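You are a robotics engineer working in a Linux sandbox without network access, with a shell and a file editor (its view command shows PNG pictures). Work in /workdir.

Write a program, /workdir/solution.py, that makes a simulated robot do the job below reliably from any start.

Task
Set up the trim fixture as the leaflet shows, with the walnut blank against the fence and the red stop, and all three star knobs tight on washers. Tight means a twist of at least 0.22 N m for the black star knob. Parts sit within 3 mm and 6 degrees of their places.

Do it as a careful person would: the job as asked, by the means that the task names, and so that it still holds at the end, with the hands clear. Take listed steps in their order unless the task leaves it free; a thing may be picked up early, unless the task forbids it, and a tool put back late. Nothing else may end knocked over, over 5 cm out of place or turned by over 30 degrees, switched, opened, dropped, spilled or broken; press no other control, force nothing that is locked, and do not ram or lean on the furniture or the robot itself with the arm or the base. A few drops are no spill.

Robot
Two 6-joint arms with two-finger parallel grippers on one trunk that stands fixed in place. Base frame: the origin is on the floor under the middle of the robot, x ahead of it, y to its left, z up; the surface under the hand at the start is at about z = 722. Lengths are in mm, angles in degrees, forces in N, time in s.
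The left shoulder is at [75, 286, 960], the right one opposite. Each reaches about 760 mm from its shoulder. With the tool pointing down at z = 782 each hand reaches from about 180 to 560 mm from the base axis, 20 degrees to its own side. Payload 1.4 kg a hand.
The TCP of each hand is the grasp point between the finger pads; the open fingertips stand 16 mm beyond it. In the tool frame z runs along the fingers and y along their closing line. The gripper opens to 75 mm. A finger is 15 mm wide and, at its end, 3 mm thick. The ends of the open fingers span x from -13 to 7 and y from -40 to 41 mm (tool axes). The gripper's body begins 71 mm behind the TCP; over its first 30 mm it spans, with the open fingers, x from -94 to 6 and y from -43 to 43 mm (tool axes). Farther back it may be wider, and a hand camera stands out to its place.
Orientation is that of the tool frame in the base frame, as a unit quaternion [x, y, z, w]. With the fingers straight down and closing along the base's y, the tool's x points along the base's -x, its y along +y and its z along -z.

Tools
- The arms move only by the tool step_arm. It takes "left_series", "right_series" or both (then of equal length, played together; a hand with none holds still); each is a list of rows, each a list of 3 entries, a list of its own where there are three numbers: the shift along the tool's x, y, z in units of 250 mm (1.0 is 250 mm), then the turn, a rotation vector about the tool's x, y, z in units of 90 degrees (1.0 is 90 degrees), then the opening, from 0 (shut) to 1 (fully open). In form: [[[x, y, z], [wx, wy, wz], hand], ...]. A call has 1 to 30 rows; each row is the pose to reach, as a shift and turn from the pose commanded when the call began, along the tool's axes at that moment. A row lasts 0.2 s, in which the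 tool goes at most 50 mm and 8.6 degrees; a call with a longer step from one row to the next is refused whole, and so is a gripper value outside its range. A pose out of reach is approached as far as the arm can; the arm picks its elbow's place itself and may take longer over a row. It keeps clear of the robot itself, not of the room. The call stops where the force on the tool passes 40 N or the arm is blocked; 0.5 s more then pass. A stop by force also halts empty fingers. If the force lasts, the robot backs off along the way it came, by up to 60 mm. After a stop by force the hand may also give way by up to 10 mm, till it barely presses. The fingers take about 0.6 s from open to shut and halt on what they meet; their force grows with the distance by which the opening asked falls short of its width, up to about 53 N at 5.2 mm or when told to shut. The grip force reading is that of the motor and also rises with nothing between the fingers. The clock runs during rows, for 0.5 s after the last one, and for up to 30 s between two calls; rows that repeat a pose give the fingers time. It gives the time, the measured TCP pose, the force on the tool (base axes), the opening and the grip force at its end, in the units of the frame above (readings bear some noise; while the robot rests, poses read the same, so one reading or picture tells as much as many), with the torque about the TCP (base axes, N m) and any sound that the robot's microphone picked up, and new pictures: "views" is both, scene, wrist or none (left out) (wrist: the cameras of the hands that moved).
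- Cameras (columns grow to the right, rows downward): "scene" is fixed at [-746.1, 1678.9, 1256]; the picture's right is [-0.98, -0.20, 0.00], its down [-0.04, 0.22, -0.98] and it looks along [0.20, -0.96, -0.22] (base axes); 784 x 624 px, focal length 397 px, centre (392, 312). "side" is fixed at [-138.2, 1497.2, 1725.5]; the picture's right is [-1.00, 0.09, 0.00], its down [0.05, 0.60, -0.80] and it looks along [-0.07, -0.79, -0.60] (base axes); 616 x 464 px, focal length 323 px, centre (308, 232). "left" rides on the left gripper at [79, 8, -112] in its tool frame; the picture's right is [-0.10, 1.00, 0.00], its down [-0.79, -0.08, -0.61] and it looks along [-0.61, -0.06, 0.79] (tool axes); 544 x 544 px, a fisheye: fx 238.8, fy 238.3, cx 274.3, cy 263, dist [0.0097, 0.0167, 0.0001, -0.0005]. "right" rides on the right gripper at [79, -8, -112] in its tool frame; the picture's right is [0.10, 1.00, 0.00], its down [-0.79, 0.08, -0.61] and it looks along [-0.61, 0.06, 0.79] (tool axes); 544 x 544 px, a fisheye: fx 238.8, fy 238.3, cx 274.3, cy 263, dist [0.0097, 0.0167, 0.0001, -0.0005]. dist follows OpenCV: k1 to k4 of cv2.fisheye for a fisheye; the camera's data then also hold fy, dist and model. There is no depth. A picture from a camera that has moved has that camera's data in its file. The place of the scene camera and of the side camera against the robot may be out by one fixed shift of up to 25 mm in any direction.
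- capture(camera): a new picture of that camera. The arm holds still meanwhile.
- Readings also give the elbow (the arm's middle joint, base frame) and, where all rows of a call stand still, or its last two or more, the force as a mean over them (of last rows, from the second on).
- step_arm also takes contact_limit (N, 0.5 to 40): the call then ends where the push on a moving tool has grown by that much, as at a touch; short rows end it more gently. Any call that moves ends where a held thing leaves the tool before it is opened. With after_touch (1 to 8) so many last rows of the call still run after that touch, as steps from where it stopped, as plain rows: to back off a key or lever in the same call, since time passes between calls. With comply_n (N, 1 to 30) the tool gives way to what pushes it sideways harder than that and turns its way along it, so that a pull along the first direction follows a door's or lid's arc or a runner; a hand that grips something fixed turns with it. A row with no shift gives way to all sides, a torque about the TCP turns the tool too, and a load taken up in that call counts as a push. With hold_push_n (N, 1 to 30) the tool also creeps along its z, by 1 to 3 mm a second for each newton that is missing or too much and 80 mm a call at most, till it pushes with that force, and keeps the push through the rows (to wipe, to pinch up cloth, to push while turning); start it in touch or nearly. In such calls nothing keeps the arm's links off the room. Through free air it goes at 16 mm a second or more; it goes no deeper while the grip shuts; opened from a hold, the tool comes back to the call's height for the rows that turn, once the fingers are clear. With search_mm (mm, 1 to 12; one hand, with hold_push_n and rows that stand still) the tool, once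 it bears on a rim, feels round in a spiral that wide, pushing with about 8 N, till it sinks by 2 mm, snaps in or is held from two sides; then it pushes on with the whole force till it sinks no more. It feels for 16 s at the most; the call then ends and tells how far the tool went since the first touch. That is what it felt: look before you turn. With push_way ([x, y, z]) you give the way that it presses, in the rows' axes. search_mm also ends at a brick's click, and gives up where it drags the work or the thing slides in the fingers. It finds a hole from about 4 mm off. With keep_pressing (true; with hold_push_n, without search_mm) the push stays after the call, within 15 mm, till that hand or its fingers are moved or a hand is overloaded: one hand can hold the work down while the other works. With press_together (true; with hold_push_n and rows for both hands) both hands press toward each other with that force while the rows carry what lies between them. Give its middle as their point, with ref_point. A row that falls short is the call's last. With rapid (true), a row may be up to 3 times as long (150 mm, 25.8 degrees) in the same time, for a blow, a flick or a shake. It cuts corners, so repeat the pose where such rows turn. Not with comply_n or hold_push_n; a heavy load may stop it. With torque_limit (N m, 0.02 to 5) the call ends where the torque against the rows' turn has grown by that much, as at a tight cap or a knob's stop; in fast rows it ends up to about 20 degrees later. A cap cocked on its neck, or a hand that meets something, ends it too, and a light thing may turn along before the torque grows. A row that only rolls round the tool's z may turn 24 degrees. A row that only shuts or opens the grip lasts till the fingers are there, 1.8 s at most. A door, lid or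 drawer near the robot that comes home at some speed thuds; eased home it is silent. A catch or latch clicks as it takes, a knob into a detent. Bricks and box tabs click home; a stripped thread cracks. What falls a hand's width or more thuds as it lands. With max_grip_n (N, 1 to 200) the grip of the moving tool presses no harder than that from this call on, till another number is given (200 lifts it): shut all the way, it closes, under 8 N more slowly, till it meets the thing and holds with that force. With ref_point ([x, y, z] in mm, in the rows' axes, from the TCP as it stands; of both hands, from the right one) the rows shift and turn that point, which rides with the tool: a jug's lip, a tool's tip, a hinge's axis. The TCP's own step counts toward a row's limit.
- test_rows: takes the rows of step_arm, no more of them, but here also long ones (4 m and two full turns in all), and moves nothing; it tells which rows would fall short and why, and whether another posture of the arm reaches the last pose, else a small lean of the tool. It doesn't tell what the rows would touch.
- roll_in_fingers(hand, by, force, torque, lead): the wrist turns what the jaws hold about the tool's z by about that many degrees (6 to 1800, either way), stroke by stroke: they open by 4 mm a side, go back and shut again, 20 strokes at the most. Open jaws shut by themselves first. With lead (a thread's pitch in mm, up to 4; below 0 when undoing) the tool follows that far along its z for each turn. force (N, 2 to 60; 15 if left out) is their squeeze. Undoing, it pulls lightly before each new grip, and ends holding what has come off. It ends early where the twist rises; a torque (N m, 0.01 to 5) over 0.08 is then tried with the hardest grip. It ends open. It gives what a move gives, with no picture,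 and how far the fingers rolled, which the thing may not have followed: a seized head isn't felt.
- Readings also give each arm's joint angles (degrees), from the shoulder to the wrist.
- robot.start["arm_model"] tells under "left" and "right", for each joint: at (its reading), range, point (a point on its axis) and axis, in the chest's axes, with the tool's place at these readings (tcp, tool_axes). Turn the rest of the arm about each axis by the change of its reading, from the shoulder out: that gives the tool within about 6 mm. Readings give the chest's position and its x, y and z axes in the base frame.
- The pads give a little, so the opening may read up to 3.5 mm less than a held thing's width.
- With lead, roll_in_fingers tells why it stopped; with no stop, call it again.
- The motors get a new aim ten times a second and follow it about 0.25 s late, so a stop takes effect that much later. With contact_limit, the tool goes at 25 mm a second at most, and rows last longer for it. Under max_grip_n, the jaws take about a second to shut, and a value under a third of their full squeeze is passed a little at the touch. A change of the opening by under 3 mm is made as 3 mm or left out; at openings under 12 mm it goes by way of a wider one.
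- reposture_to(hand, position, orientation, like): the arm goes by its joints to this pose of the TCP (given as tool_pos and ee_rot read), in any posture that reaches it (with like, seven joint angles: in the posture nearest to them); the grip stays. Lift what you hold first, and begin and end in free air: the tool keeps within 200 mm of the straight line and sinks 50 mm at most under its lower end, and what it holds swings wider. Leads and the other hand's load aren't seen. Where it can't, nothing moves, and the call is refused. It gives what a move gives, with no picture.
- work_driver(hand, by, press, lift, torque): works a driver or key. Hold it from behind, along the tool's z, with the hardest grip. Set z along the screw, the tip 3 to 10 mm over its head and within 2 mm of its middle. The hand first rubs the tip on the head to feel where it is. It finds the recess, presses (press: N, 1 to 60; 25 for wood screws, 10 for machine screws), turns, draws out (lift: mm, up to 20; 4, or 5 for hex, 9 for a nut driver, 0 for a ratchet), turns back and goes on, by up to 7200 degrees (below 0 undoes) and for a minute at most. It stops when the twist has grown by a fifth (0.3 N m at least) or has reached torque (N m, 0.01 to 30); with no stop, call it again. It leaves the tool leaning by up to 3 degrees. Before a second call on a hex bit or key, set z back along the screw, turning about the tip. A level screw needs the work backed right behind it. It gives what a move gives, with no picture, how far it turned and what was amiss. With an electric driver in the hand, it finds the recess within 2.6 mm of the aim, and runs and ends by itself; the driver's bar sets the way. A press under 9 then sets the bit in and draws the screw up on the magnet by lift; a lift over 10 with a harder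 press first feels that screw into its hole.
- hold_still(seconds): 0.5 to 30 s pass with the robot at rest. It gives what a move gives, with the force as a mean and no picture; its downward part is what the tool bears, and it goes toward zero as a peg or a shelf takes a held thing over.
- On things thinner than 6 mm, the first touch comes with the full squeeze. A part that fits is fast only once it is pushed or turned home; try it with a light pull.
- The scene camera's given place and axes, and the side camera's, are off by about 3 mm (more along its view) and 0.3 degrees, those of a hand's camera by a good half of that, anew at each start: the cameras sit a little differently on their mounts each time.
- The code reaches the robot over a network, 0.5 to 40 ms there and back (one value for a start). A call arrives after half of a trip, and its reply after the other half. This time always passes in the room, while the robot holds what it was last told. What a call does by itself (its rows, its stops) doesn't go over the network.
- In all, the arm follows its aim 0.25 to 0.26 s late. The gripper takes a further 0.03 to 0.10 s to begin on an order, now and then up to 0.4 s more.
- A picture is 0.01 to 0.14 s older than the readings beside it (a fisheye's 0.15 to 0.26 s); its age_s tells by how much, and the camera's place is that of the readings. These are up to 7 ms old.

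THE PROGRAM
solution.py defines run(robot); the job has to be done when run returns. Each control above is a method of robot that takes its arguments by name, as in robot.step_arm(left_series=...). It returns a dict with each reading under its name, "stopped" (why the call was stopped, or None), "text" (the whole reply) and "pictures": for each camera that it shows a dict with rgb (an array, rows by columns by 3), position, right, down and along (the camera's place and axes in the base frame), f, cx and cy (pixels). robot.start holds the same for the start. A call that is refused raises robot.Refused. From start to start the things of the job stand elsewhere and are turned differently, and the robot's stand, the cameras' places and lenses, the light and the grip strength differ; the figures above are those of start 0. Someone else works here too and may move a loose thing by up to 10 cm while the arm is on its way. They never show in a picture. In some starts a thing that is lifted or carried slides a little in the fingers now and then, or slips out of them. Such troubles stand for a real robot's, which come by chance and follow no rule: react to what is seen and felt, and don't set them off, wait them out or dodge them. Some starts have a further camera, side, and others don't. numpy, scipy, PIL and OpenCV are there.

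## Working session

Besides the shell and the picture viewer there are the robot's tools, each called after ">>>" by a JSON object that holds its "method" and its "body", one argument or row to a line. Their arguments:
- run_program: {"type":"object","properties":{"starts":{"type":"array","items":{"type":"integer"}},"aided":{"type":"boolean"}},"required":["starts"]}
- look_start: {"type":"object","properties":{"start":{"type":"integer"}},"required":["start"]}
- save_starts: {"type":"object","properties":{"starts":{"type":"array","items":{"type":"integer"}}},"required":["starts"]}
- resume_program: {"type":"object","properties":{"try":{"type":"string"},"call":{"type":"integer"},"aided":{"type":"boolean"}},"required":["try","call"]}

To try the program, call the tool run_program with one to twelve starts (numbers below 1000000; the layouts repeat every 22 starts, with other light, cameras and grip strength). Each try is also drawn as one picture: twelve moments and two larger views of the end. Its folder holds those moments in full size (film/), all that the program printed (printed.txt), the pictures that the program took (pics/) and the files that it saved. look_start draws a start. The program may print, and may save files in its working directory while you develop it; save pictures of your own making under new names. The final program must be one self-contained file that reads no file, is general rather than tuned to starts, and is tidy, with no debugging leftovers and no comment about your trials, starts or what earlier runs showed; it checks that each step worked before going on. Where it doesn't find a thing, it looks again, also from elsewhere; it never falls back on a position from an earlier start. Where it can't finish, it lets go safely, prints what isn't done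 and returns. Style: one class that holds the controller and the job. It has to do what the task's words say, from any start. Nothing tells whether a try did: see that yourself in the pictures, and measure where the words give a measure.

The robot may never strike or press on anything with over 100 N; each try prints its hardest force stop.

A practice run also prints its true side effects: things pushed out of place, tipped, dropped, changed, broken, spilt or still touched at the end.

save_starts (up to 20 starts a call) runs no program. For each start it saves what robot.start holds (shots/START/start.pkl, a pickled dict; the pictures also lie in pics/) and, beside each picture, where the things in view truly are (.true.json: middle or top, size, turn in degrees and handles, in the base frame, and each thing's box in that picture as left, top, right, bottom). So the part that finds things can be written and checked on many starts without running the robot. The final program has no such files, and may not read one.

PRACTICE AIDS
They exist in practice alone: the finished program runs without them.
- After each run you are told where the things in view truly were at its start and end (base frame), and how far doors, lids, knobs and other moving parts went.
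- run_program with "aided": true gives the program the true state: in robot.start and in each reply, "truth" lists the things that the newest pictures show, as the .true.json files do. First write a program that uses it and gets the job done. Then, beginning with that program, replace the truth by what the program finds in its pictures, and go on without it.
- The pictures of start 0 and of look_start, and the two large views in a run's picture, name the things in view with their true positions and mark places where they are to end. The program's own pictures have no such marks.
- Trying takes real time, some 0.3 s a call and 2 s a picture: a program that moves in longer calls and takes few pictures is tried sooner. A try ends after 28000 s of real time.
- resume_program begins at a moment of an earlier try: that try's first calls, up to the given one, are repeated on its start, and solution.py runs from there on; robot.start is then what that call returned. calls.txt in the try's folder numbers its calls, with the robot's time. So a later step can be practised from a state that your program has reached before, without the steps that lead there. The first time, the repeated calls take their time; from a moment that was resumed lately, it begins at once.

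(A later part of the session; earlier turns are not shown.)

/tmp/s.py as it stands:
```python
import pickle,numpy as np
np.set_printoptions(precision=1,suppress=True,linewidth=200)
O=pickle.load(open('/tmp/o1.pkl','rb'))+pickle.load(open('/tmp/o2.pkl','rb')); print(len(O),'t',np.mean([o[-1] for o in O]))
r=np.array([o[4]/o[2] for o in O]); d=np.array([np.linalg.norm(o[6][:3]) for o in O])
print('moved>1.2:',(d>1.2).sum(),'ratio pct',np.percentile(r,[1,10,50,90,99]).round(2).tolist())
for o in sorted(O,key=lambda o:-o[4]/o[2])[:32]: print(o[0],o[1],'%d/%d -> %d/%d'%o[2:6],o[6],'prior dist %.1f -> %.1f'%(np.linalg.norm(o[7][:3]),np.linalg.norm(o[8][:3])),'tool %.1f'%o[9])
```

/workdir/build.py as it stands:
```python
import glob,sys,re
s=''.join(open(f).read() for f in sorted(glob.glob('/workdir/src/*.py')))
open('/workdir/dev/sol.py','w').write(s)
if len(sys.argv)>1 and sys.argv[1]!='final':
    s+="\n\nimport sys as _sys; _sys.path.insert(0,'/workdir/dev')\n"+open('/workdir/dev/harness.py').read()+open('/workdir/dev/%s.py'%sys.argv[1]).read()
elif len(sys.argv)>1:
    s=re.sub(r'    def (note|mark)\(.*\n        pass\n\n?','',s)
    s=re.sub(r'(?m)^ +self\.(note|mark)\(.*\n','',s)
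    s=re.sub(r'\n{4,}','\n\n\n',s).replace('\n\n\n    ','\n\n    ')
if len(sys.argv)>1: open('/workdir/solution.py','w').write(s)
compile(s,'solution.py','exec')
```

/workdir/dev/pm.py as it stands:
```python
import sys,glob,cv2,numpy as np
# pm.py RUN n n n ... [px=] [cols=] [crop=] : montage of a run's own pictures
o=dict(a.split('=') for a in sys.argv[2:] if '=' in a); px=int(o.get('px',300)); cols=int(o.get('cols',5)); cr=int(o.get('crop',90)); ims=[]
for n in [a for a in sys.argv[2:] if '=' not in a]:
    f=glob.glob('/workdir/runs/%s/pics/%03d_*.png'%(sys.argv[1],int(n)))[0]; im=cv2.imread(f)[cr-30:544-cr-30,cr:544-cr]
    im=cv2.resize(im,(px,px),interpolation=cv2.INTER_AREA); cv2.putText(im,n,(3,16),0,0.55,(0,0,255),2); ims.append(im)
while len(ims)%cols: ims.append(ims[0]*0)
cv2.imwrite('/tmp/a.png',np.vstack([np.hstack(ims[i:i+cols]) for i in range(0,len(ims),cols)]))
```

```bash
cd /workdir && cat dev/e6.py && python3 build.py e6 && tail -5 solution.py
```

```text
def run(robot):
    c=Dev(robot)
    try: c.work()
    except Exception: c.note(traceback.format_exc()); print(traceback.format_exc()[-200:])
    c.note('END t=%.0f real=%.0f cpu=%.0f'%(c.reply['time'],time.time()-c.t0,time.process_time()))
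def run(robot):
    c=Dev(robot)
    try: c.work()
    except Exception: c.note(traceback.format_exc()); print(traceback.format_exc()[-200:])
    c.note('END t=%.0f real=%.0f cpu=%.0f'%(c.reply['time'],time.time()-c.t0,time.process_time()))
```

>>> {"method": "run_program", "body": {
  "starts": [1063,1058,8814]
}}

```text
start 1063: the program ran to its end; ended at 2181 s after 1081 calls; force stops 0; side effects: none; picture: runs/035_start1063/film.png
truly, at the start (base frame, mm): brass dowel pin middle [460.0, -233.0, 759.0], turned -90.0 degrees; brass dowel pin middle [460.0, -277.0, 759.0], turned -90.0 degrees; beech fence bar middle [535.0, 302.0, 749.0], turned 177.0 degrees; red stop block middle [663.0, -144.0, 742.0], turned 56.0 degrees; walnut edging blank middle [545.0, 355.0, 744.0], turned 0.0 degrees; yellow featherboard middle [511.0, 474.0, 742.0], turned -36.0 degrees; thick steel washer middle [460.0, -172.0, 743.0], turned -90.0 degrees; thick steel washer middle [515.0, -172.0, 743.0], turned -90.0 degrees; thick steel washer middle [570.0, -172.0, 743.0], turned -90.0 degrees; black star knob middle [387.0, -112.0, 746.0], turned -99.0 degrees; black star knob middle [530.0, -245.0, 746.0], turned 0.0 degrees; black star knob middle [599.0, -272.0, 746.0], turned 127.0 degrees; studded fixture plate middle [510.0, 90.0, 759.0], turned -90.0 degrees; fixture parts board middle [545.0, 90.0, 735.0], turned -90.0 degrees
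truly, at the end (base frame, mm): brass dowel pin middle [557.0, 190.0, 764.0], turned -58.0 degrees; beech fence bar middle [557.0, 91.0, 766.0], turned -90.0 degrees; red stop block middle [506.0, -22.0, 759.0], turned -91.0 degrees; walnut edging blank middle [536.0, 109.0, 761.0], turned -90.0 degrees; yellow featherboard middle [499.0, 126.0, 759.0], turned -90.0 degrees; thick steel washer middle [486.0, 170.0, 768.0], turned -77.0 degrees; thick steel washer middle [485.0, 80.0, 768.0], turned -61.0 degrees; thick steel washer middle [493.0, -22.0, 768.0], turned -80.0 degrees; black star knob middle [486.0, 170.0, 782.0], turned -88.0 degrees; black star knob middle [485.0, 80.0, 782.0], turned 45.0 degrees; black star knob middle [493.0, -22.0, 782.0], turned 148.0 degrees
Trying again, since the pin is no longer where it was.
The trim fixture is set up.

start 1058: the program ran to its end; ended at 2212 s after 1075 calls; force stops 0; side effects: none; picture: runs/035_start1058/film.png
truly, at the start (base frame, mm): brass dowel pin middle [460.0, -183.0, 759.0], turned -90.0 degrees; brass dowel pin middle [460.0, -227.0, 759.0], turned -90.0 degrees; beech fence bar middle [545.0, 345.0, 749.0], turned 0.0 degrees; red stop block middle [687.0, 90.0, 742.0], turned 179.0 degrees; walnut edging blank middle [545.0, 405.0, 744.0], turned 0.0 degrees; yellow featherboard middle [572.0, 527.0, 742.0], turned -136.0 degrees; thick steel washer middle [460.0, -122.0, 743.0], turned -90.0 degrees; thick steel washer middle [515.0, -122.0, 743.0], turned -90.0 degrees; thick steel washer middle [570.0, -122.0, 743.0], turned -90.0 degrees; black star knob middle [367.0, -89.0, 739.0], turned 119.0 degrees; black star knob middle [539.0, -278.0, 737.0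], turned -157.0 degrees; black star knob middle [636.0, -159.0, 746.0], turned 132.0 degrees; studded fixture plate middle [510.0, 140.0, 759.0], turned -90.0 degrees; fixture parts board middle [545.0, 140.0, 735.0], turned -90.0 degrees
truly, at the end (base frame, mm): brass dowel pin middle [557.0, 40.0, 764.0], turned -77.0 degrees; beech fence bar middle [557.0, 140.0, 766.0], turned -90.0 degrees; red stop block middle [506.0, 28.0, 759.0], turned -91.0 degrees; walnut edging blank middle [536.0, 160.0, 761.0], turned -90.0 degrees; yellow featherboard middle [500.0, 175.0, 759.0], turned -90.0 degrees; thick steel washer middle [485.0, 220.0, 768.0], turned -76.0 degrees; thick steel washer middle [485.0, 130.0, 768.0], turned -60.0 degrees; thick steel washer middle [493.0, 27.0, 768.0], turned -78.0 degrees; black star knob middle [486.0, 220.0, 782.0], turned 45.0 degrees; black star knob middle [494.0, 28.0, 782.0], turned 156.0 degrees; black star knob middle [486.0, 130.0, 782.0], turned -148.0 degrees; studded fixture plate middle [510.0, 140.0, 759.0], turned -90.0 degrees; fixture parts board middle [545.0, 140.0, 735.0], turned -90.0 degrees
The trim fixture is set up.

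start 8814: the program ran to its end; ended at 2359 s after 1162 calls; force stops 0; side effects: none; picture: runs/035_start8814/film.png
truly, at the start (base frame, mm): brass dowel pin middle [460.0, -183.0, 759.0], turned -90.0 degrees; brass dowel pin middle [460.0, -227.0, 759.0], turned -90.0 degrees; beech fence bar middle [545.0, 345.0, 749.0], turned 0.0 degrees; red stop block middle [652.0, 124.0, 742.0], turned -71.0 degrees; walnut edging blank middle [545.0, 405.0, 744.0], turned 0.0 degrees; yellow featherboard middle [501.0, 533.0, 742.0], turned -105.0 degrees; thick steel washer middle [460.0, -122.0, 743.0], turned -90.0 degrees; thick steel washer middle [515.0, -122.0, 743.0], turned -90.0 degrees; thick steel washer middle [570.0, -122.0, 743.0], turned -90.0 degrees; black star knob middle [366.0, -54.0, 737.0], turned -138.0 degrees; black star knob middle [510.0, -195.0, 746.0], turned 57.0 degrees; black star knob middle [629.0, -239.0, 746.0], turned -25.0 degrees; studded fixture plate middle [510.0, 140.0, 759.0], turned -90.0 degrees; fixture parts board middle [545.0, 140.0, 735.0], turned -90.0 degrees
truly, at the end (base frame, mm): brass dowel pin middle [558.0, 241.0, 764.0], turned -48.0 degrees; brass dowel pin middle [557.0, 41.0, 764.0], turned -77.0 degrees; beech fence bar middle [557.0, 141.0, 766.0], turned 90.0 degrees; red stop block middle [506.0, 29.0, 759.0], turned -90.0 degrees; walnut edging blank middle [536.0, 161.0, 761.0], turned -90.0 degrees; yellow featherboard middle [500.0, 175.0, 759.0], turned -90.0 degrees; thick steel washer middle [486.0, 220.0, 768.0], turned -76.0 degrees; thick steel washer middle [486.0, 130.0, 768.0], turned -75.0 degrees; thick steel washer middle [494.0, 28.0, 768.0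], turned -61.0 degrees; black star knob middle [486.0, 220.0, 782.0], turned -135.0 degrees; black star knob middle [486.0, 130.0, 782.0], turned 143.0 degrees; black star knob middle [494.0, 28.0, 782.0], turned -33.0 degrees; studded fixture plate middle [510.0, 140.0, 759.0], turned -90.0 degrees
Trying again, since the arm does not reach far enough with the fence.
Trying again, since the arm does not reach far enough with the fence.
The trim fixture is set up.
```

```bash
cd /workdir && cp final_v2.py solution.py && python3 - <<'E'
import re
for s in (1058,8814):
    L=[l.split() for l in open(f'runs/034_start{s}/calls.txt') if l[0].isdigit()]
    print(s,[ (l[0],l[1]) for l in L if l[3]=='reposture_to'][:60])
E
head -3 runs/034_start1058/calls.txt; for s in 1058 8814; do ls runs/034_start$s/pics | grep png | sort -n | sed 's/.png//;s/_left/L/;s/_right/R/' | tr '\n' ' '; echo; done
```

```text
1058 [('1', '0.8'), ('3', '2.5'), ('29', '71.4'), ('31', '73.1'), ('67', '162.5'), ('69', '164.2'), ('103', '227.5'), ('105', '229.2'), ('138', '284.3'), ('140', '286.0'), ('174', '354.9'), ('176', '356.6'), ('252', '469.2'), ('254', '471.0'), ('265', '488.5'), ('268', '492.6'), ('270', '494.3'), ('322', '575.1'), ('324', '576.8'), ('384', '690.1'), ('386', '691.9'), ('413', '737.9'), ('415', '739.6'), ('447', '799.0'), ('449', '800.8'), ('481', '855.2'), ('483', '856.9'), ('529', '927.5'), ('531', '929.3'), ('579', '1035.6'), ('581', '1037.4'), ('738', '1384.5'), ('740', '1386.2'), ('767', '1454.9'), ('769', '1456.7'), ('823', '1565.5'), ('825', '1567.3'), ('1013', '1978.4'), ('1015', '1980.2'), ('1044', '2041.9'), ('1046', '2043.7'), ('1201', '2407.8'), ('1203', '2409.5'), ('1206', '2415.4'), ('1208', '2417.1')]
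8814 [('1', '0.8'), ('3', '2.5'), ('29', '70.8'), ('31', '72.5'), ('38', '91.0'), ('40', '92.8'), ('102', '201.2'), ('104', '202.9'), ('140', '261.6'), ('142', '263.3'), ('212', '396.8'), ('214', '398.5'), ('245', '469.5'), ('247', '471.2'), ('287', '544.4'), ('289', '546.1'), ('312', '594.3'), ('314', '596.0'), ('348', '664.4'), ('350', '666.1'), ('404', '749.6'), ('406', '751.3'), ('437', '811.3'), ('439', '813.0'), ('451', '836.0'), ('453', '837.8'), ('457', '843.7'), ('515', '947.9'), ('517', '949.6'), ('545', '999.0'), ('547', '1000.7'), ('580', '1074.2'), ('583', '1077.6'), ('585', '1079.4'), ('639', '1185.7'), ('641', '1187.4'), ('778', '1507.8'), ('780', '1509.6'), ('834', '1619.6'), ('836', '1621.3'), ('978', '1958.6'), ('980', '1960.4'), ('1018', '2029.0'), ('1020', '2030.7'), ('1191', '2417.9'), ('1193', '2419.6'), ('1196', '2425.7'), ('1198', '2427.4')]
1 0.8 s reposture_to
2 1.8 s hold_still
3 2.5 s reposture_to
000L 000R 000_scene 000_side 005L 006R 010L 013L 015L 018L 020L 024R 027R 029R 032R 034R 043L 046L 049L 059L 061L 064L 071L 074L 079L 091R 094R 098L 107L 110L 113L 118L 122L 125L 133R 135R 137R 142R 145R 147R 153R 157R 161R 164R 172L 174L 177L 180L 183L 185L 191L 196L 200L 202L 204L 210L 213L 215L 220L 224L 226L 231L 236L 242L 247L 252L 257L 263L 270L 285L 294L 296L 298L 310L 313L 315L 321L 324L 326L 332L 335L 338L 340L 342L 347L 352L 358L 361L 367L 370L 372L 378L 381L 384L 389L 391L 393L 403L 409L 414L 417L 425L 427L 433L 435L 437L 440L 443L 445L 451L 454L 457L 464R 466R 470L 476L 479L 481L 485L 487L 489L 492L 500R 502R 504R 509R 512R 514R 519R 522R 525R 528R 534R 536R 538R 540R 542R 549R 552R 555R 560R 565R 568R 571R 574R 577R 583R 585R 588R 594R 597R 601R 605R 607R 610L 616L 619L 621L 623L 625L 629L 635L 659L 691L 713L 719L 726L 742L 759L 776L 794L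 801R 803R 805R 808R 811R 814R 818R 820R 824L 831R 833R 835R 839R 842R 847R 851R 853R 856L 862L 865L 867L 869L 873L 875L 877L 881L 887L 914L 936L 961L 978L 995L 1012L 1029L 1045L 1066L 1075L 1083R 1085R 1088L 1094L 1097L 1099L 1101L 1103L 1107L 1113L 1138L 1157L 1176L 1182L 1198L 1214L 1231L 1246L 1261L 1267L 
000L 000R 000_scene 000_side 005L 006R 010L 013L 015L 018L 020L 024R 027R 029R 032R 034R 043L 046L 055R 058R 060R 065R 069R 072R 077R 083R 086R 092L 094L 097L 102L 105L 108L 113L 117L 120L 124L 132R 134R 136R 146R 150R 152R 157R 159R 163R 166R 174L 176L 179L 183L 186L 192L 196L 199L 201L 206L 210L 212L 217L 221L 226L 231L 233L 242L 246L 252L 254L 257L 263L 266L 270L 275R 277R 281L 289R 291R 295L 301L 304L 306L 310L 313L 315L 319L 323L 326L 333L 335L 337L 340L 343L 347L 351L 353L 359L 361L 364L 375L 379L 382L 389L 391L 397L 399L 401L 410L 413L 415L 418L 420L 422L 427L 429L 432L 434L 439L 443L 446L 449L 456R 459R 462L 467L 470L 472L 477L 481L 484L 491R 493R 495R 509R 511R 513R 520R 523R 526R 530R 533R 536L 540L 543L 545L 548L 550L 552L 557L 559L 562L 565L 572R 574R 576R 580R 583R 585R 589R 593R 596R 602R 604R 607L 613L 616L 620L 624L 626L 628L 631L 642R 644R 646R 651R 654R 657R 661R 663R 666L 673L 676L 679L 682L 687L 689L 693L 699L 721L 742L 763L 770L 776L 781L 797L 814L 830L 836L 844R 846R 848R 852R 855R 859R 864L 866L 868L 872L 876L 878L 883L 886L 888L 890L 894L 900L 921L 940L 961L 966L 972L 987L 1003L 1019L 1034L 1042L 1048L 1050L 1053R 1056R 1059R 1061R 1066R 1071R 1076R 1078R 1082R 1089L 1122L 1143L 1164L 1169L 1185L 1201L 1217L 1234L 1250L 1259L 
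```

```bash
cd /workdir && python3 dev/pm.py 034_start1058 213 215 220 224 226 231 236 242 247 252 257 263 270 285 294 296 298 310 313 315 px=300 cols=5 crop=90; cp /tmp/a.png /tmp/b.png; python3 dev/pm.py 034_start8814 456 459 462 467 470 472 477 481 484 491 493 495 509 511 513 px=300 cols=5 crop=90
```

```text
(no output)
```

View /tmp/b.png

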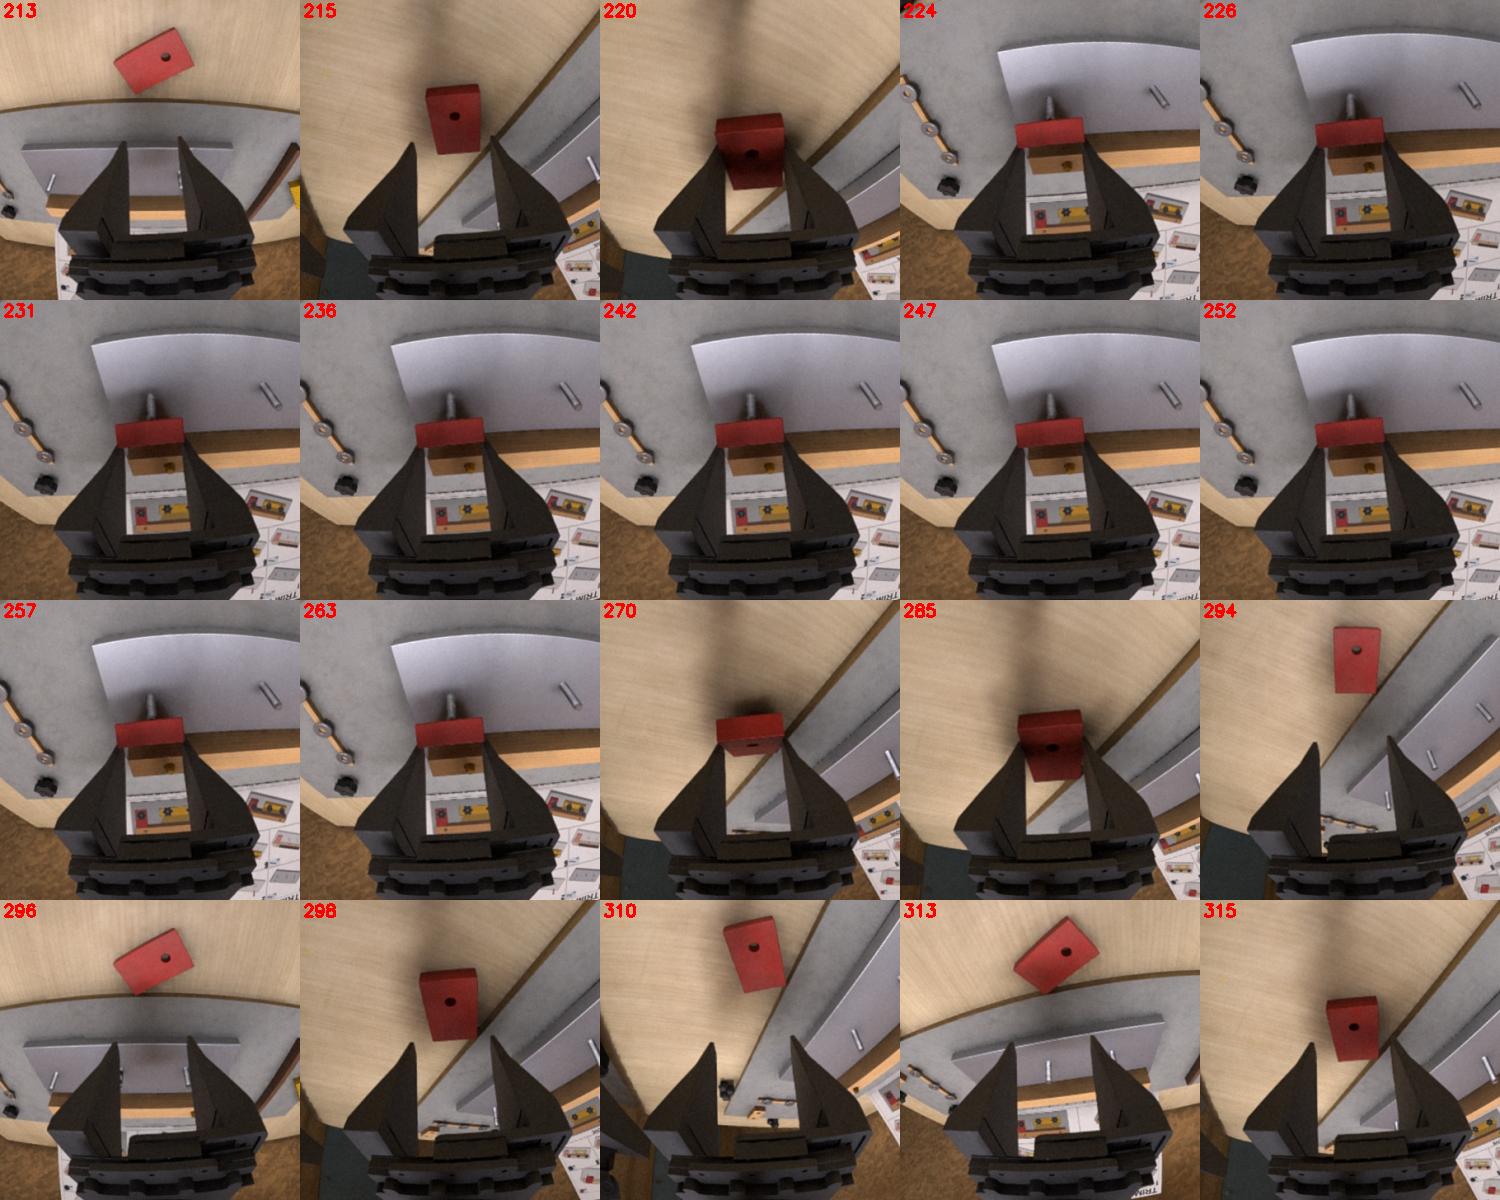

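View /tmp/a.png

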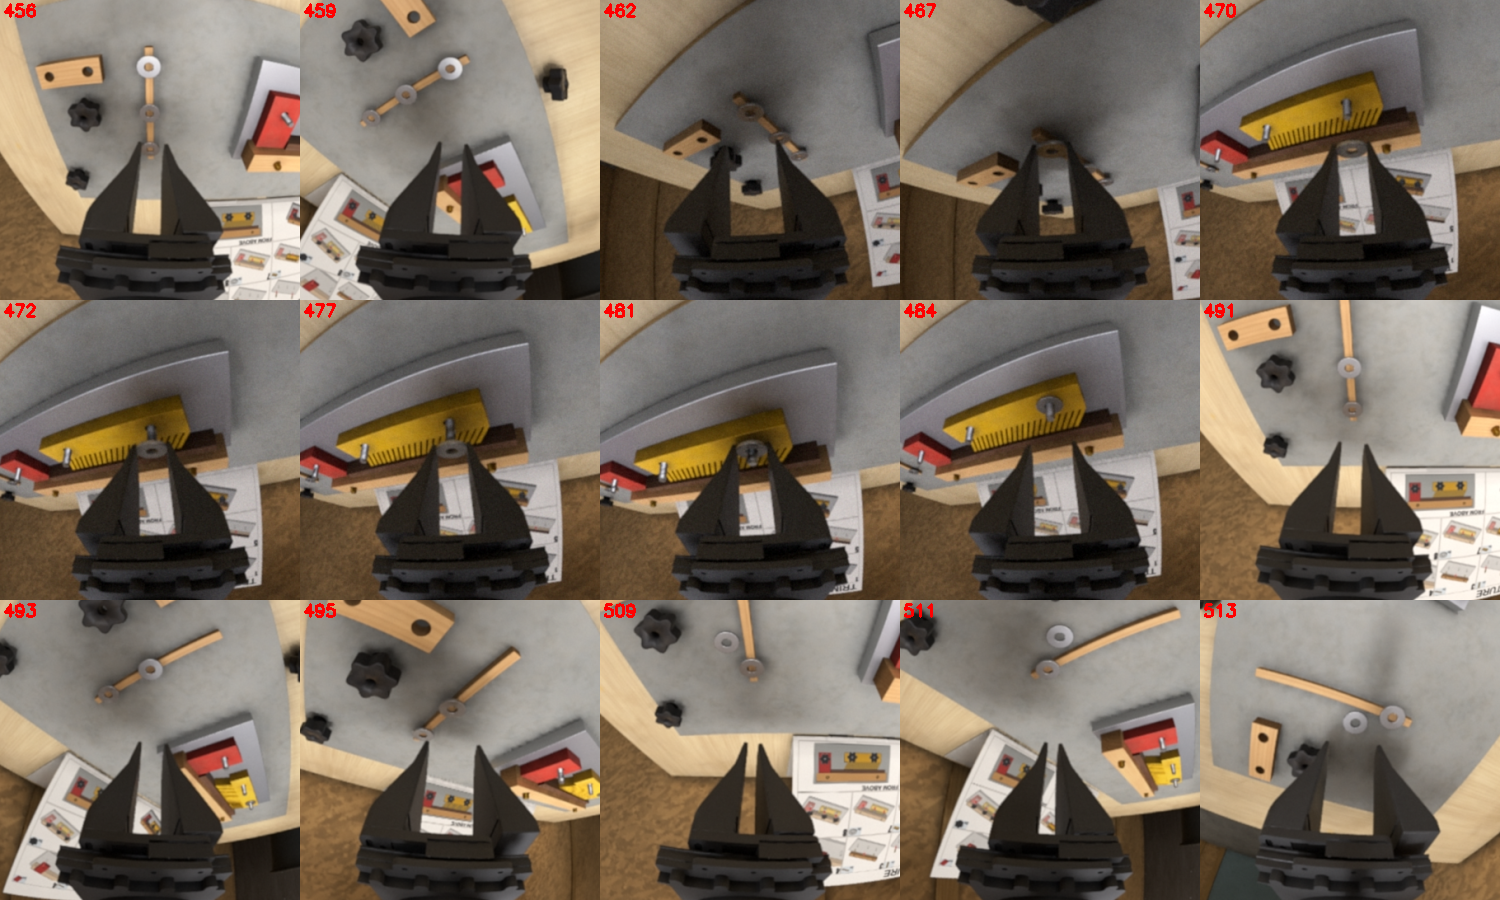

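```bash
cd /workdir && sed -n '/    def relief/,/    def grips/p' solution.py; cat dev/t33.py; grep -n "note(" src/*.py | head -40; grep -h -i "pick.*washer\|washer.*pick" runs/032_start1034/log.txt | head; ls runs/032_start1034
```

```text
    def relief(self, margin, without=()):
        """A map of the heights on and over the table, a cell to the millimetre, with everything made wider."""
        ground = np.zeros(2 * RELIEF_MIDDLE, np.float32)
        things = [thing for thing in self.fixed + self.parts if all(thing is not other for other in without)]
        pieces = [carry(thing.pose, piece.corners) for thing in things for piece in thing.shape.pieces]
        pieces += [carry(self.stand(arm), SHELF) for arm in self.arms]
        for piece in sorted(pieces, key=lambda corners: corners[:, 2].max()):
            outline = cv2.convexHull(np.round(piece[:, :2] + RELIEF_MIDDLE)[:, ::-1].astype(np.int32))
            cv2.fillConvexPoly(ground, outline, float(piece[:, 2].max()))
        behind = ground[RELIEF_MIDDLE[0] + LEAFLET_FOOT:, RELIEF_MIDDLE[1] - 220:RELIEF_MIDDLE[1] + 220]
        np.maximum(behind, np.arange(len(behind))[:, None] * 1.45 + 3, out=behind)
        return cv2.dilate(ground, cv2.getStructuringElement(cv2.MORPH_ELLIPSE, (2 * margin + 1,) * 2))

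    @staticmethod
    def height_at(ground, points):
        cells = np.clip(np.round(points[..., :2]).astype(int) + RELIEF_MIDDLE, 0, 2 * RELIEF_MIDDLE - 1)
        return ground[cells[..., 0], cells[..., 1]]

    def clearance(self, ground, poses, points):
        points = carry(poses, points)
        return (points[..., 2] - self.height_at(ground, points)).min(-1)

    @staticmethod
    def fill(corners, spacing):
        """Points about this far apart between all pairs of corners, and the corners themselves."""
        share = np.linspace(0, 1, 2 + int(np.ptp(corners, axis=0).max() / spacing))[:, None, None, None]
        points = (corners[:, None] * share + corners * (1 - share)).reshape(-1, 3)
        return np.vstack([corners, points[np.unique(points // spacing, axis=0, return_index=True)[1]]])

    def hand_points(self, opening):
        key = int(opening)
        if key not in self.hand_clouds:
            fingers = self.finger_pieces(key)
            self.hand_clouds[key] = np.vstack(
                [self.fill(piece, 6 if piece[:, 2].max() > 0 else 14) for piece in fingers]
                + [self.fill(extruded(*HAND[0]), 20), self.fill(CAMERA_BODY, 15), extruded(*HAND[2])])
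        return self.hand_clouds[key]

    def body(self, part):
        """Points all over a part, in its own frame."""
        return np.vstack([self.fill(piece.corners[::1 + len(piece.corners) // 12], 10) for piece in part.shape.pieces])

    def held_points(self, arm):
        if not arm.held:
            return np.zeros((0, 3))
        return carry(np.linalg.inv(self.tool(arm)) @ arm.held.pose, self.body(arm.held))

    def grips(self, kind):
from off import *
import sys
class U(pickle.Unpickler):
    def find_class(s,m,n):
        return super().find_class(m,n)
def ck(run,n):
    c=start(0); d=pickle.load(open(f'/workdir/runs/{run}/ck_{n}.pkl','rb')); c.__dict__.update(d['state'])
    for t in c.fixed+c.parts: t.shape=SHAPES[t.kind]
    c.__dict__.setdefault("failures",[]); return c
if __name__=='__main__':
  for f in sorted(glob.glob('/workdir/runs/02[12]*/ck_2.pkl')):
    run=f.split('/')[-2]; c=ck(run,2); st=int(run.split('start')[1])
    L=[l.split() for l in open(f'/workdir/runs/{run}/log.txt') if 'PLAN fence' in l][0]
    print(run,st%22,*[(c.base(a)+(545,y0(st),722))[:2].round() for a in c.arms],'yaw %.1f'%np.degrees(np.arctan2(c.stand(c.arms[0])[1,0],c.stand(c.arms[0])[0,0])),c.arms[0].hidden[OFFSET],L[3:])
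  a=c.arms[0]; print(a.limits); a.hidden*=0
  for j4 in (13,20,24,28,32,38,45,55):
    q=np.array([0,60,j4,60,90,0.]); 
    P=c.forward(a,np.array([[0,j2,j4,60,90,0] for j2 in np.arange(40,100,.5)])).points[:,4]; i=np.abs(P[:,2]-722-235).argmin(); print(j4,(P[i]-a.points[0]).round(),end=' ')
src/40_vision.py:217:            self.note('WIDER', fit.merit, second.merit)
src/40_vision.py:222:                self.note('BOARD', fit.merit, second.merit)
src/45_find.py:159:            self.note('fetch', kind, at, [(round(part.likeness, 2), part.pose[:3, 3].round(1).tolist()) for part in found])
src/62_parts.py:21:        self.note('gripped', arm.width, between(self.tool(arm), tool))
src/62_parts.py:36:        self.note('hover', part.kind, likeness)
src/62_parts.py:68:            self.note('SLID')
src/62_parts.py:98:            self.note('line', attempt, *miss()[::2])
src/62_parts.py:129:        self.note('lean', np.degrees(np.hypot(*seat[:2, 2])), release)
src/62_parts.py:140:            self.note('entered', between(entry, part.pose), arm.force)
src/62_parts.py:172:            self.note('sunk', between(goal, part.pose), arm.force)
src/62_parts.py:182:        self.note('put', between(pose, part.pose), arm.force)
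src/62_parts.py:203:    def note(self, *words):
src/63_press.py:51:            self.note('pushed', tip, aim, tail, goal)
src/63_press.py:71:        self.note('squeezed', arm.width)
src/63_press.py:123:        self.note('pressed', between(end, self.tool(arm)), arm.force)
src/65_knob.py:39:        self.note('screw', arm.name, way.sweep, way.cost, facing, np.degrees(np.arccos(-grip[2, 2])))
src/65_knob.py:66:            self.note('stroke', start, angle, knob.pose[2, 3], arm.width, twist, arm.force)
src/65_knob.py:87:        self.note('knob', max(pair[0] for pair in fits), between(start, pose))
src/70_job.py:21:        self.note('survey', [(part.kind[:2], round(part.likeness, 2)) for part in self.parts])
src/70_job.py:27:            self.note('PLAN', part.kind, *((move.arm.name, move.cost, move.strain, move.station) if move else ()))
src/70_job.py:33:            self.note('DRAG', way.arm.name, way.cost, way.path[0][:3, 3], way.path[-1][:3, 3], way.path[0][:3, 2])
src/70_job.py:119:        self.note('SEAT', part.kind, likeness, error)
src/70_job.py:164:                self.note('MISHAP', mishap)
calls.txt
ck_0.pkl
ck_1.pkl
ck_10.pkl
ck_11.pkl
ck_2.pkl
ck_3.pkl
ck_4.pkl
ck_5.pkl
ck_6.pkl
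ck_7.pkl
ck_8.pkl
ck_9.pkl
film
film.png
log.txt
moves.pkl
pics
printed.txt
solution.py
views.pkl
```

```bash
cd /workdir && cat dev/lv.py | head -20; grep -n "class Dev" -A48 build.py dev/*.py | cut -d- -f3- | head -70; awk '/PLAN washer/{f=1} f{print} /PLAN knob/{exit}' runs/032_start1034/log.txt | head -30; sed -n '/def finger_pieces/,/def new_view/p' solution.py
```

```text
from off import *
from mv import load
import sys
def getviews(run):
    out={}
    for d in load(run+'/views.pkl'):
        im=cv2.imdecode(d['png'],1)
        v=Record(**d); v.raw=im; v.image=cv2.GaussianBlur(im.astype(np.float32),(0,0),0.6); v.free=np.unpackbits(d['free'])[:im.shape[0]*im.shape[1]].reshape(im.shape[:2])>0; v.tints={}
        out[v.n]=v
    return out
def things_of(v): return [Record(kind=k,shape=SHAPES[k],pose=p,placed=pl,held=h) for k,p,pl,h in v.parts]
def grid(ims,cols):
    while len(ims)%cols: ims.append(ims[0]*0)
    return np.vstack([np.hstack(ims[i:i+cols]) for i in range(0,len(ims),cols)])
if __name__=='__main__':
    # lv.py run views... [size=..] [at=x,y,z] [ov=0/1]
    o=dict(a.split('=') for a in sys.argv[2:] if '=' in a); ns=[int(a) for a in sys.argv[2:] if '=' not in a]
    V=getviews('/workdir/runs/'+sys.argv[1]); c=start(0); ims=[]
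    for n in ns:
        v=V[n if n>=0 else max(V)+1+n]; T=things_of(v); held=[t for t in T if t.held]
dev/harness.py:14:class Dev(TrimFixture):
    def __init__(s,robot,ckpt=None):
        s.st=int(os.path.basename(os.getcwd()).split('start')[1].split('_')[0]) if 'start' in os.getcwd() else -1
        s.f=open('log.txt','w',buffering=1); s.vf=open('views.pkl','wb'); s.mf=open('moves.pkl','wb'); s.t0=time.time(); s.nv=0
        if ckpt:
            d=pickle.load(open(ckpt,'rb')); s.__dict__.update(d['state']); s.robot=Proxy(robot); s.robot.n=d['n']; s.reply=robot.start; s.hand_clouds={}
            for t in s.fixed+s.parts: t.shape=SHAPES[t.kind]
        else: super().__init__(Proxy(robot))
    def note(s,*w):
        if w[0]=='MISHAP' and not isinstance(w[1],Mishap): print(traceback.format_exc(),file=s.f)
        print('%d'%s.robot.n,*[np.round(x,2) if isinstance(x,(float,np.floating)) else x for x in w],file=s.f)
    def mark(s,name):
        st={k:v for k,v in s.__dict__.items() if k not in('robot','f','vf','mf','reply','hand_clouds','t0','nv')}
        pickle.dump(dict(state=st,n=s.robot.n),open('ck_%s.pkl'%name,'wb')); s.note('== CKPT',name,'t=%.0f real=%.0f cpu=%.0f'%(s.reply['time'],time.time()-s.t0,time.process_time()))
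    def locate(s,view):
        before=view.pose; fit=super().locate(view); view.n=s.nv; s.nv+=1
        s.note('  view',view.n,view.arm.name[0],'%d/%d'%(fit.merit,fit.count) if fit else None,between(before,view.pose))
        a=view.arm
        pickle.dump(dict(n=view.n,call=s.robot.n,arm=a.name,png=cv2.imencode('.png',s.reply['pictures'][a.name]['rgb'])[1],pose=view.pose,before=before,tool=s.tool(a),joints=a.joints,width=a.width,free=np.packbits(view.free),lens=view.lens,focal=view.focal,centre=view.centre,parts=[(t.kind,(view.pose@a.grasp if a.held is t else t.pose),t.placed,a.held is t) for t in s.parts],truth=s.robot.truth),s.vf); s.vf.flush()
        return fit
    def refine(s,part,views,doubt):
        before=part.pose; fit=super().refine(part,views,doubt)
        s.note('  refine',part.kind,'%d/%d'%(fit.merit,fit.count) if fit else None,between(before,part.pose),'at',part.pose[:3,3]); return fit
    def play(s,arm,rows,**o):
        q0=arm.joints; super().play(arm,rows,**o)
        pickle.dump((_sys._getframe(1).f_code.co_name,arm.name,q0,np.array(rows),arm.joints,arm.held.kind if arm.held else None,arm.force),s.mf); s.mf.flush()
    def true_parts(s):
        th={}
        for f in glob.glob(f'/workdir/shots/{s.st%22}/pics/*.true.json'):
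            for t in json.load(open(f))['things']:
                if t['name'] in NAMES: th[(t['name'],tuple(t['centre']))]=t
        s.parts=[s.new_thing(NAMES[t['name']],frame(np.array(t['centre'])-(545,_y0(s.st),722)+(0,0,.5*('washer' in t['name'])),turn(t['yaw']*Z)@turn((t['tilt'] if t['tilt']>20 else 0)*X))) for t in th.values()]
    def told(s,tag=''):
        a=[a for a in s.arms if a.held]
        s.note(tag,*[(x.held.pose[:3,3],between(frame(),x.held.pose)[3:].round(1).tolist() if 0 else x.held.pose[:3,2]*57.3,'F',x.force,'w',x.width) for x in a],[l for l in s.reply['text'].split('\n') if 'sound' in l or 'hear' in l])
def tk(c,near,kind='knob'):
    """truth nearest to a place (world)"""
    T=c.robot.truth
    if not T: return None
    L=T if isinstance(T,list) else [t for v in T.values() for t in (v['things'] if isinstance(v,dict) else v)]
    L=[t for t in L if NAMES.get(t['name'])==kind]
    if not L: return None
    o=np.array([545,_y0(c.st),722]); t=min(L,key=lambda t:np.linalg.norm(t['centre']-o-near))
    return 'TRUE',(t['centre']-o).tolist(),t['yaw'],t['tilt'],{k:v for k,v in t.items() if k not in('name','centre','size','yaw','tilt','box','foot_top_z')}
def sounds(c): return [l for l in c.reply['text'].split('\n') if 'sound' in l or 'hear' in l or 'click' in l or 'crack' in l]

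def _misfit(s,part,seat,views):
    r=TrimFixture.misfit(s,part,seat,views); s.note('   seat-truth',len(views),part.pose[:3,3],tk(s,seat[:3,3],part.kind)); return r
Dev.misfit=_misfit
291 PLAN washer left 7.98 1.88 1
294   view 82 l 185/314 [ 0.6 -0.1 -0.4  0.1 -0.  -0. ]
294   refine washer 19/40 [-0.  -0.2 -0.   0.  -0.   0. ] at [ -85.  -262.    21.3]
294 hover washer 0.4
294    hover-truth [ -85.  -262.    21.3] None
299 gripped 22.5 [-0.5  0.  -0.4  0.2  0.  -0.1]
300   view 83 l 144/269 [ 0.7  0.7 -0.2 -0.1 -0.  -0. ]
300   refine washer 11/24 [ 0.6 -0.6  0.1  0.2  0.2 -0. ] at [ -83.9 -261.7   21.4]
301 lean 0.0 5
303   view 84 l 226/444 [0.3 0.5 1.6 0.1 0.2 0.1]
303   refine washer 12/24 [ 0.   0.  -0.4  0.2  0.8  0. ] at [-59.1  81.3  91.9]
303   refine washer 14/25 [ 0.6 -0.1 -0.7  0.5  1.7 -0. ] at [-58.5  81.1  91.6]
305   view 85 l 226/404 [-0.1 -0.1  0.5  0.   0.1  0. ]
305   refine washer 15/24 [ 0.  -0.1 -0.2  0.3  0.6 -0. ] at [-61.   79.9  68.6]
305   refine washer 16/24 [ 0.4 -0.3 -0.5  0.5  1.3 -0. ] at [-60.7  79.8  68.3]
305 line 0 [ 3.7 -0.1  0.  -0.  -0.1  0.1] 5.17
308   view 86 l 220/406 [-0.1 -0.2  0.2 -0.   0.1 -0. ]
308   refine washer 15/24 [ 0.  -0.1 -0.2  0.2  0.5  0. ] at [-57.2  79.6  70.1]
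308   refine washer 16/24 [ 0.6 -0.3 -0.5  0.4  1.2 -0. ] at [-56.6  79.4  69.7]
308 line 1 [0.4 0.1 0.  0.1 0.9 0.1] 6.69
310 sunk [ 0.4 -0.  -0.3 -0.  -0.2 -0.1] [ 0.   0.8 -0.6]
311   view 87 l 221/372 [-0.1 -0.2  0.2  0.   0.  -0. ]
311   refine washer 14/18 [ 0.  -0.  -0.   0.1  0.1 -0. ] at [-59.1  79.9  51.3]
311   refine washer 14/18 [ 0.2 -0.1 -0.2  0.1  0.4 -0. ] at [-58.9  79.8  51.2]
311 entered [  0.3  -0.3 -12.1  -0.2  -0.6  -0.1] [-0.7  0.6 -0.4]
314   view 88 l 226/441 [ 0.2  0.2  0.3 -0.   0.1 -0. ]
314   refine washer 18/34 [-0.1 -0.3  0.4 -0.  -0.8 -0. ] at [-59.5  79.9  46.8]
314   refine washer 14/34 [-0.2 -0.2 -1.1  0.1 -0.2 -0. ] at [-59.6  80.   49.3]
314   refine washer 9/37 [ 0.1  0.2  0.5 -0.   0.  -0. ] at [-59.3  80.4  54.9]
314   refine washer 10/40 [-0.   0.  -0.5 -0.1  0.3  0. ] at [-59.4  80.2  57.9]
    def finger_pieces(width):
        pieces = []
        for side in (1, -1):
            cuts = [np.c_[oblong(x0, x1, y0, y1) + (0, width / 2), np.full(4, z)] * (1, side, 1)
                    for z, x0, x1, y0, y1 in FINGER]
            pieces += [np.vstack(pair) for pair in zip(cuts, cuts[1:])]
        return pieces

    def new_view(self, arm, picture):
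```

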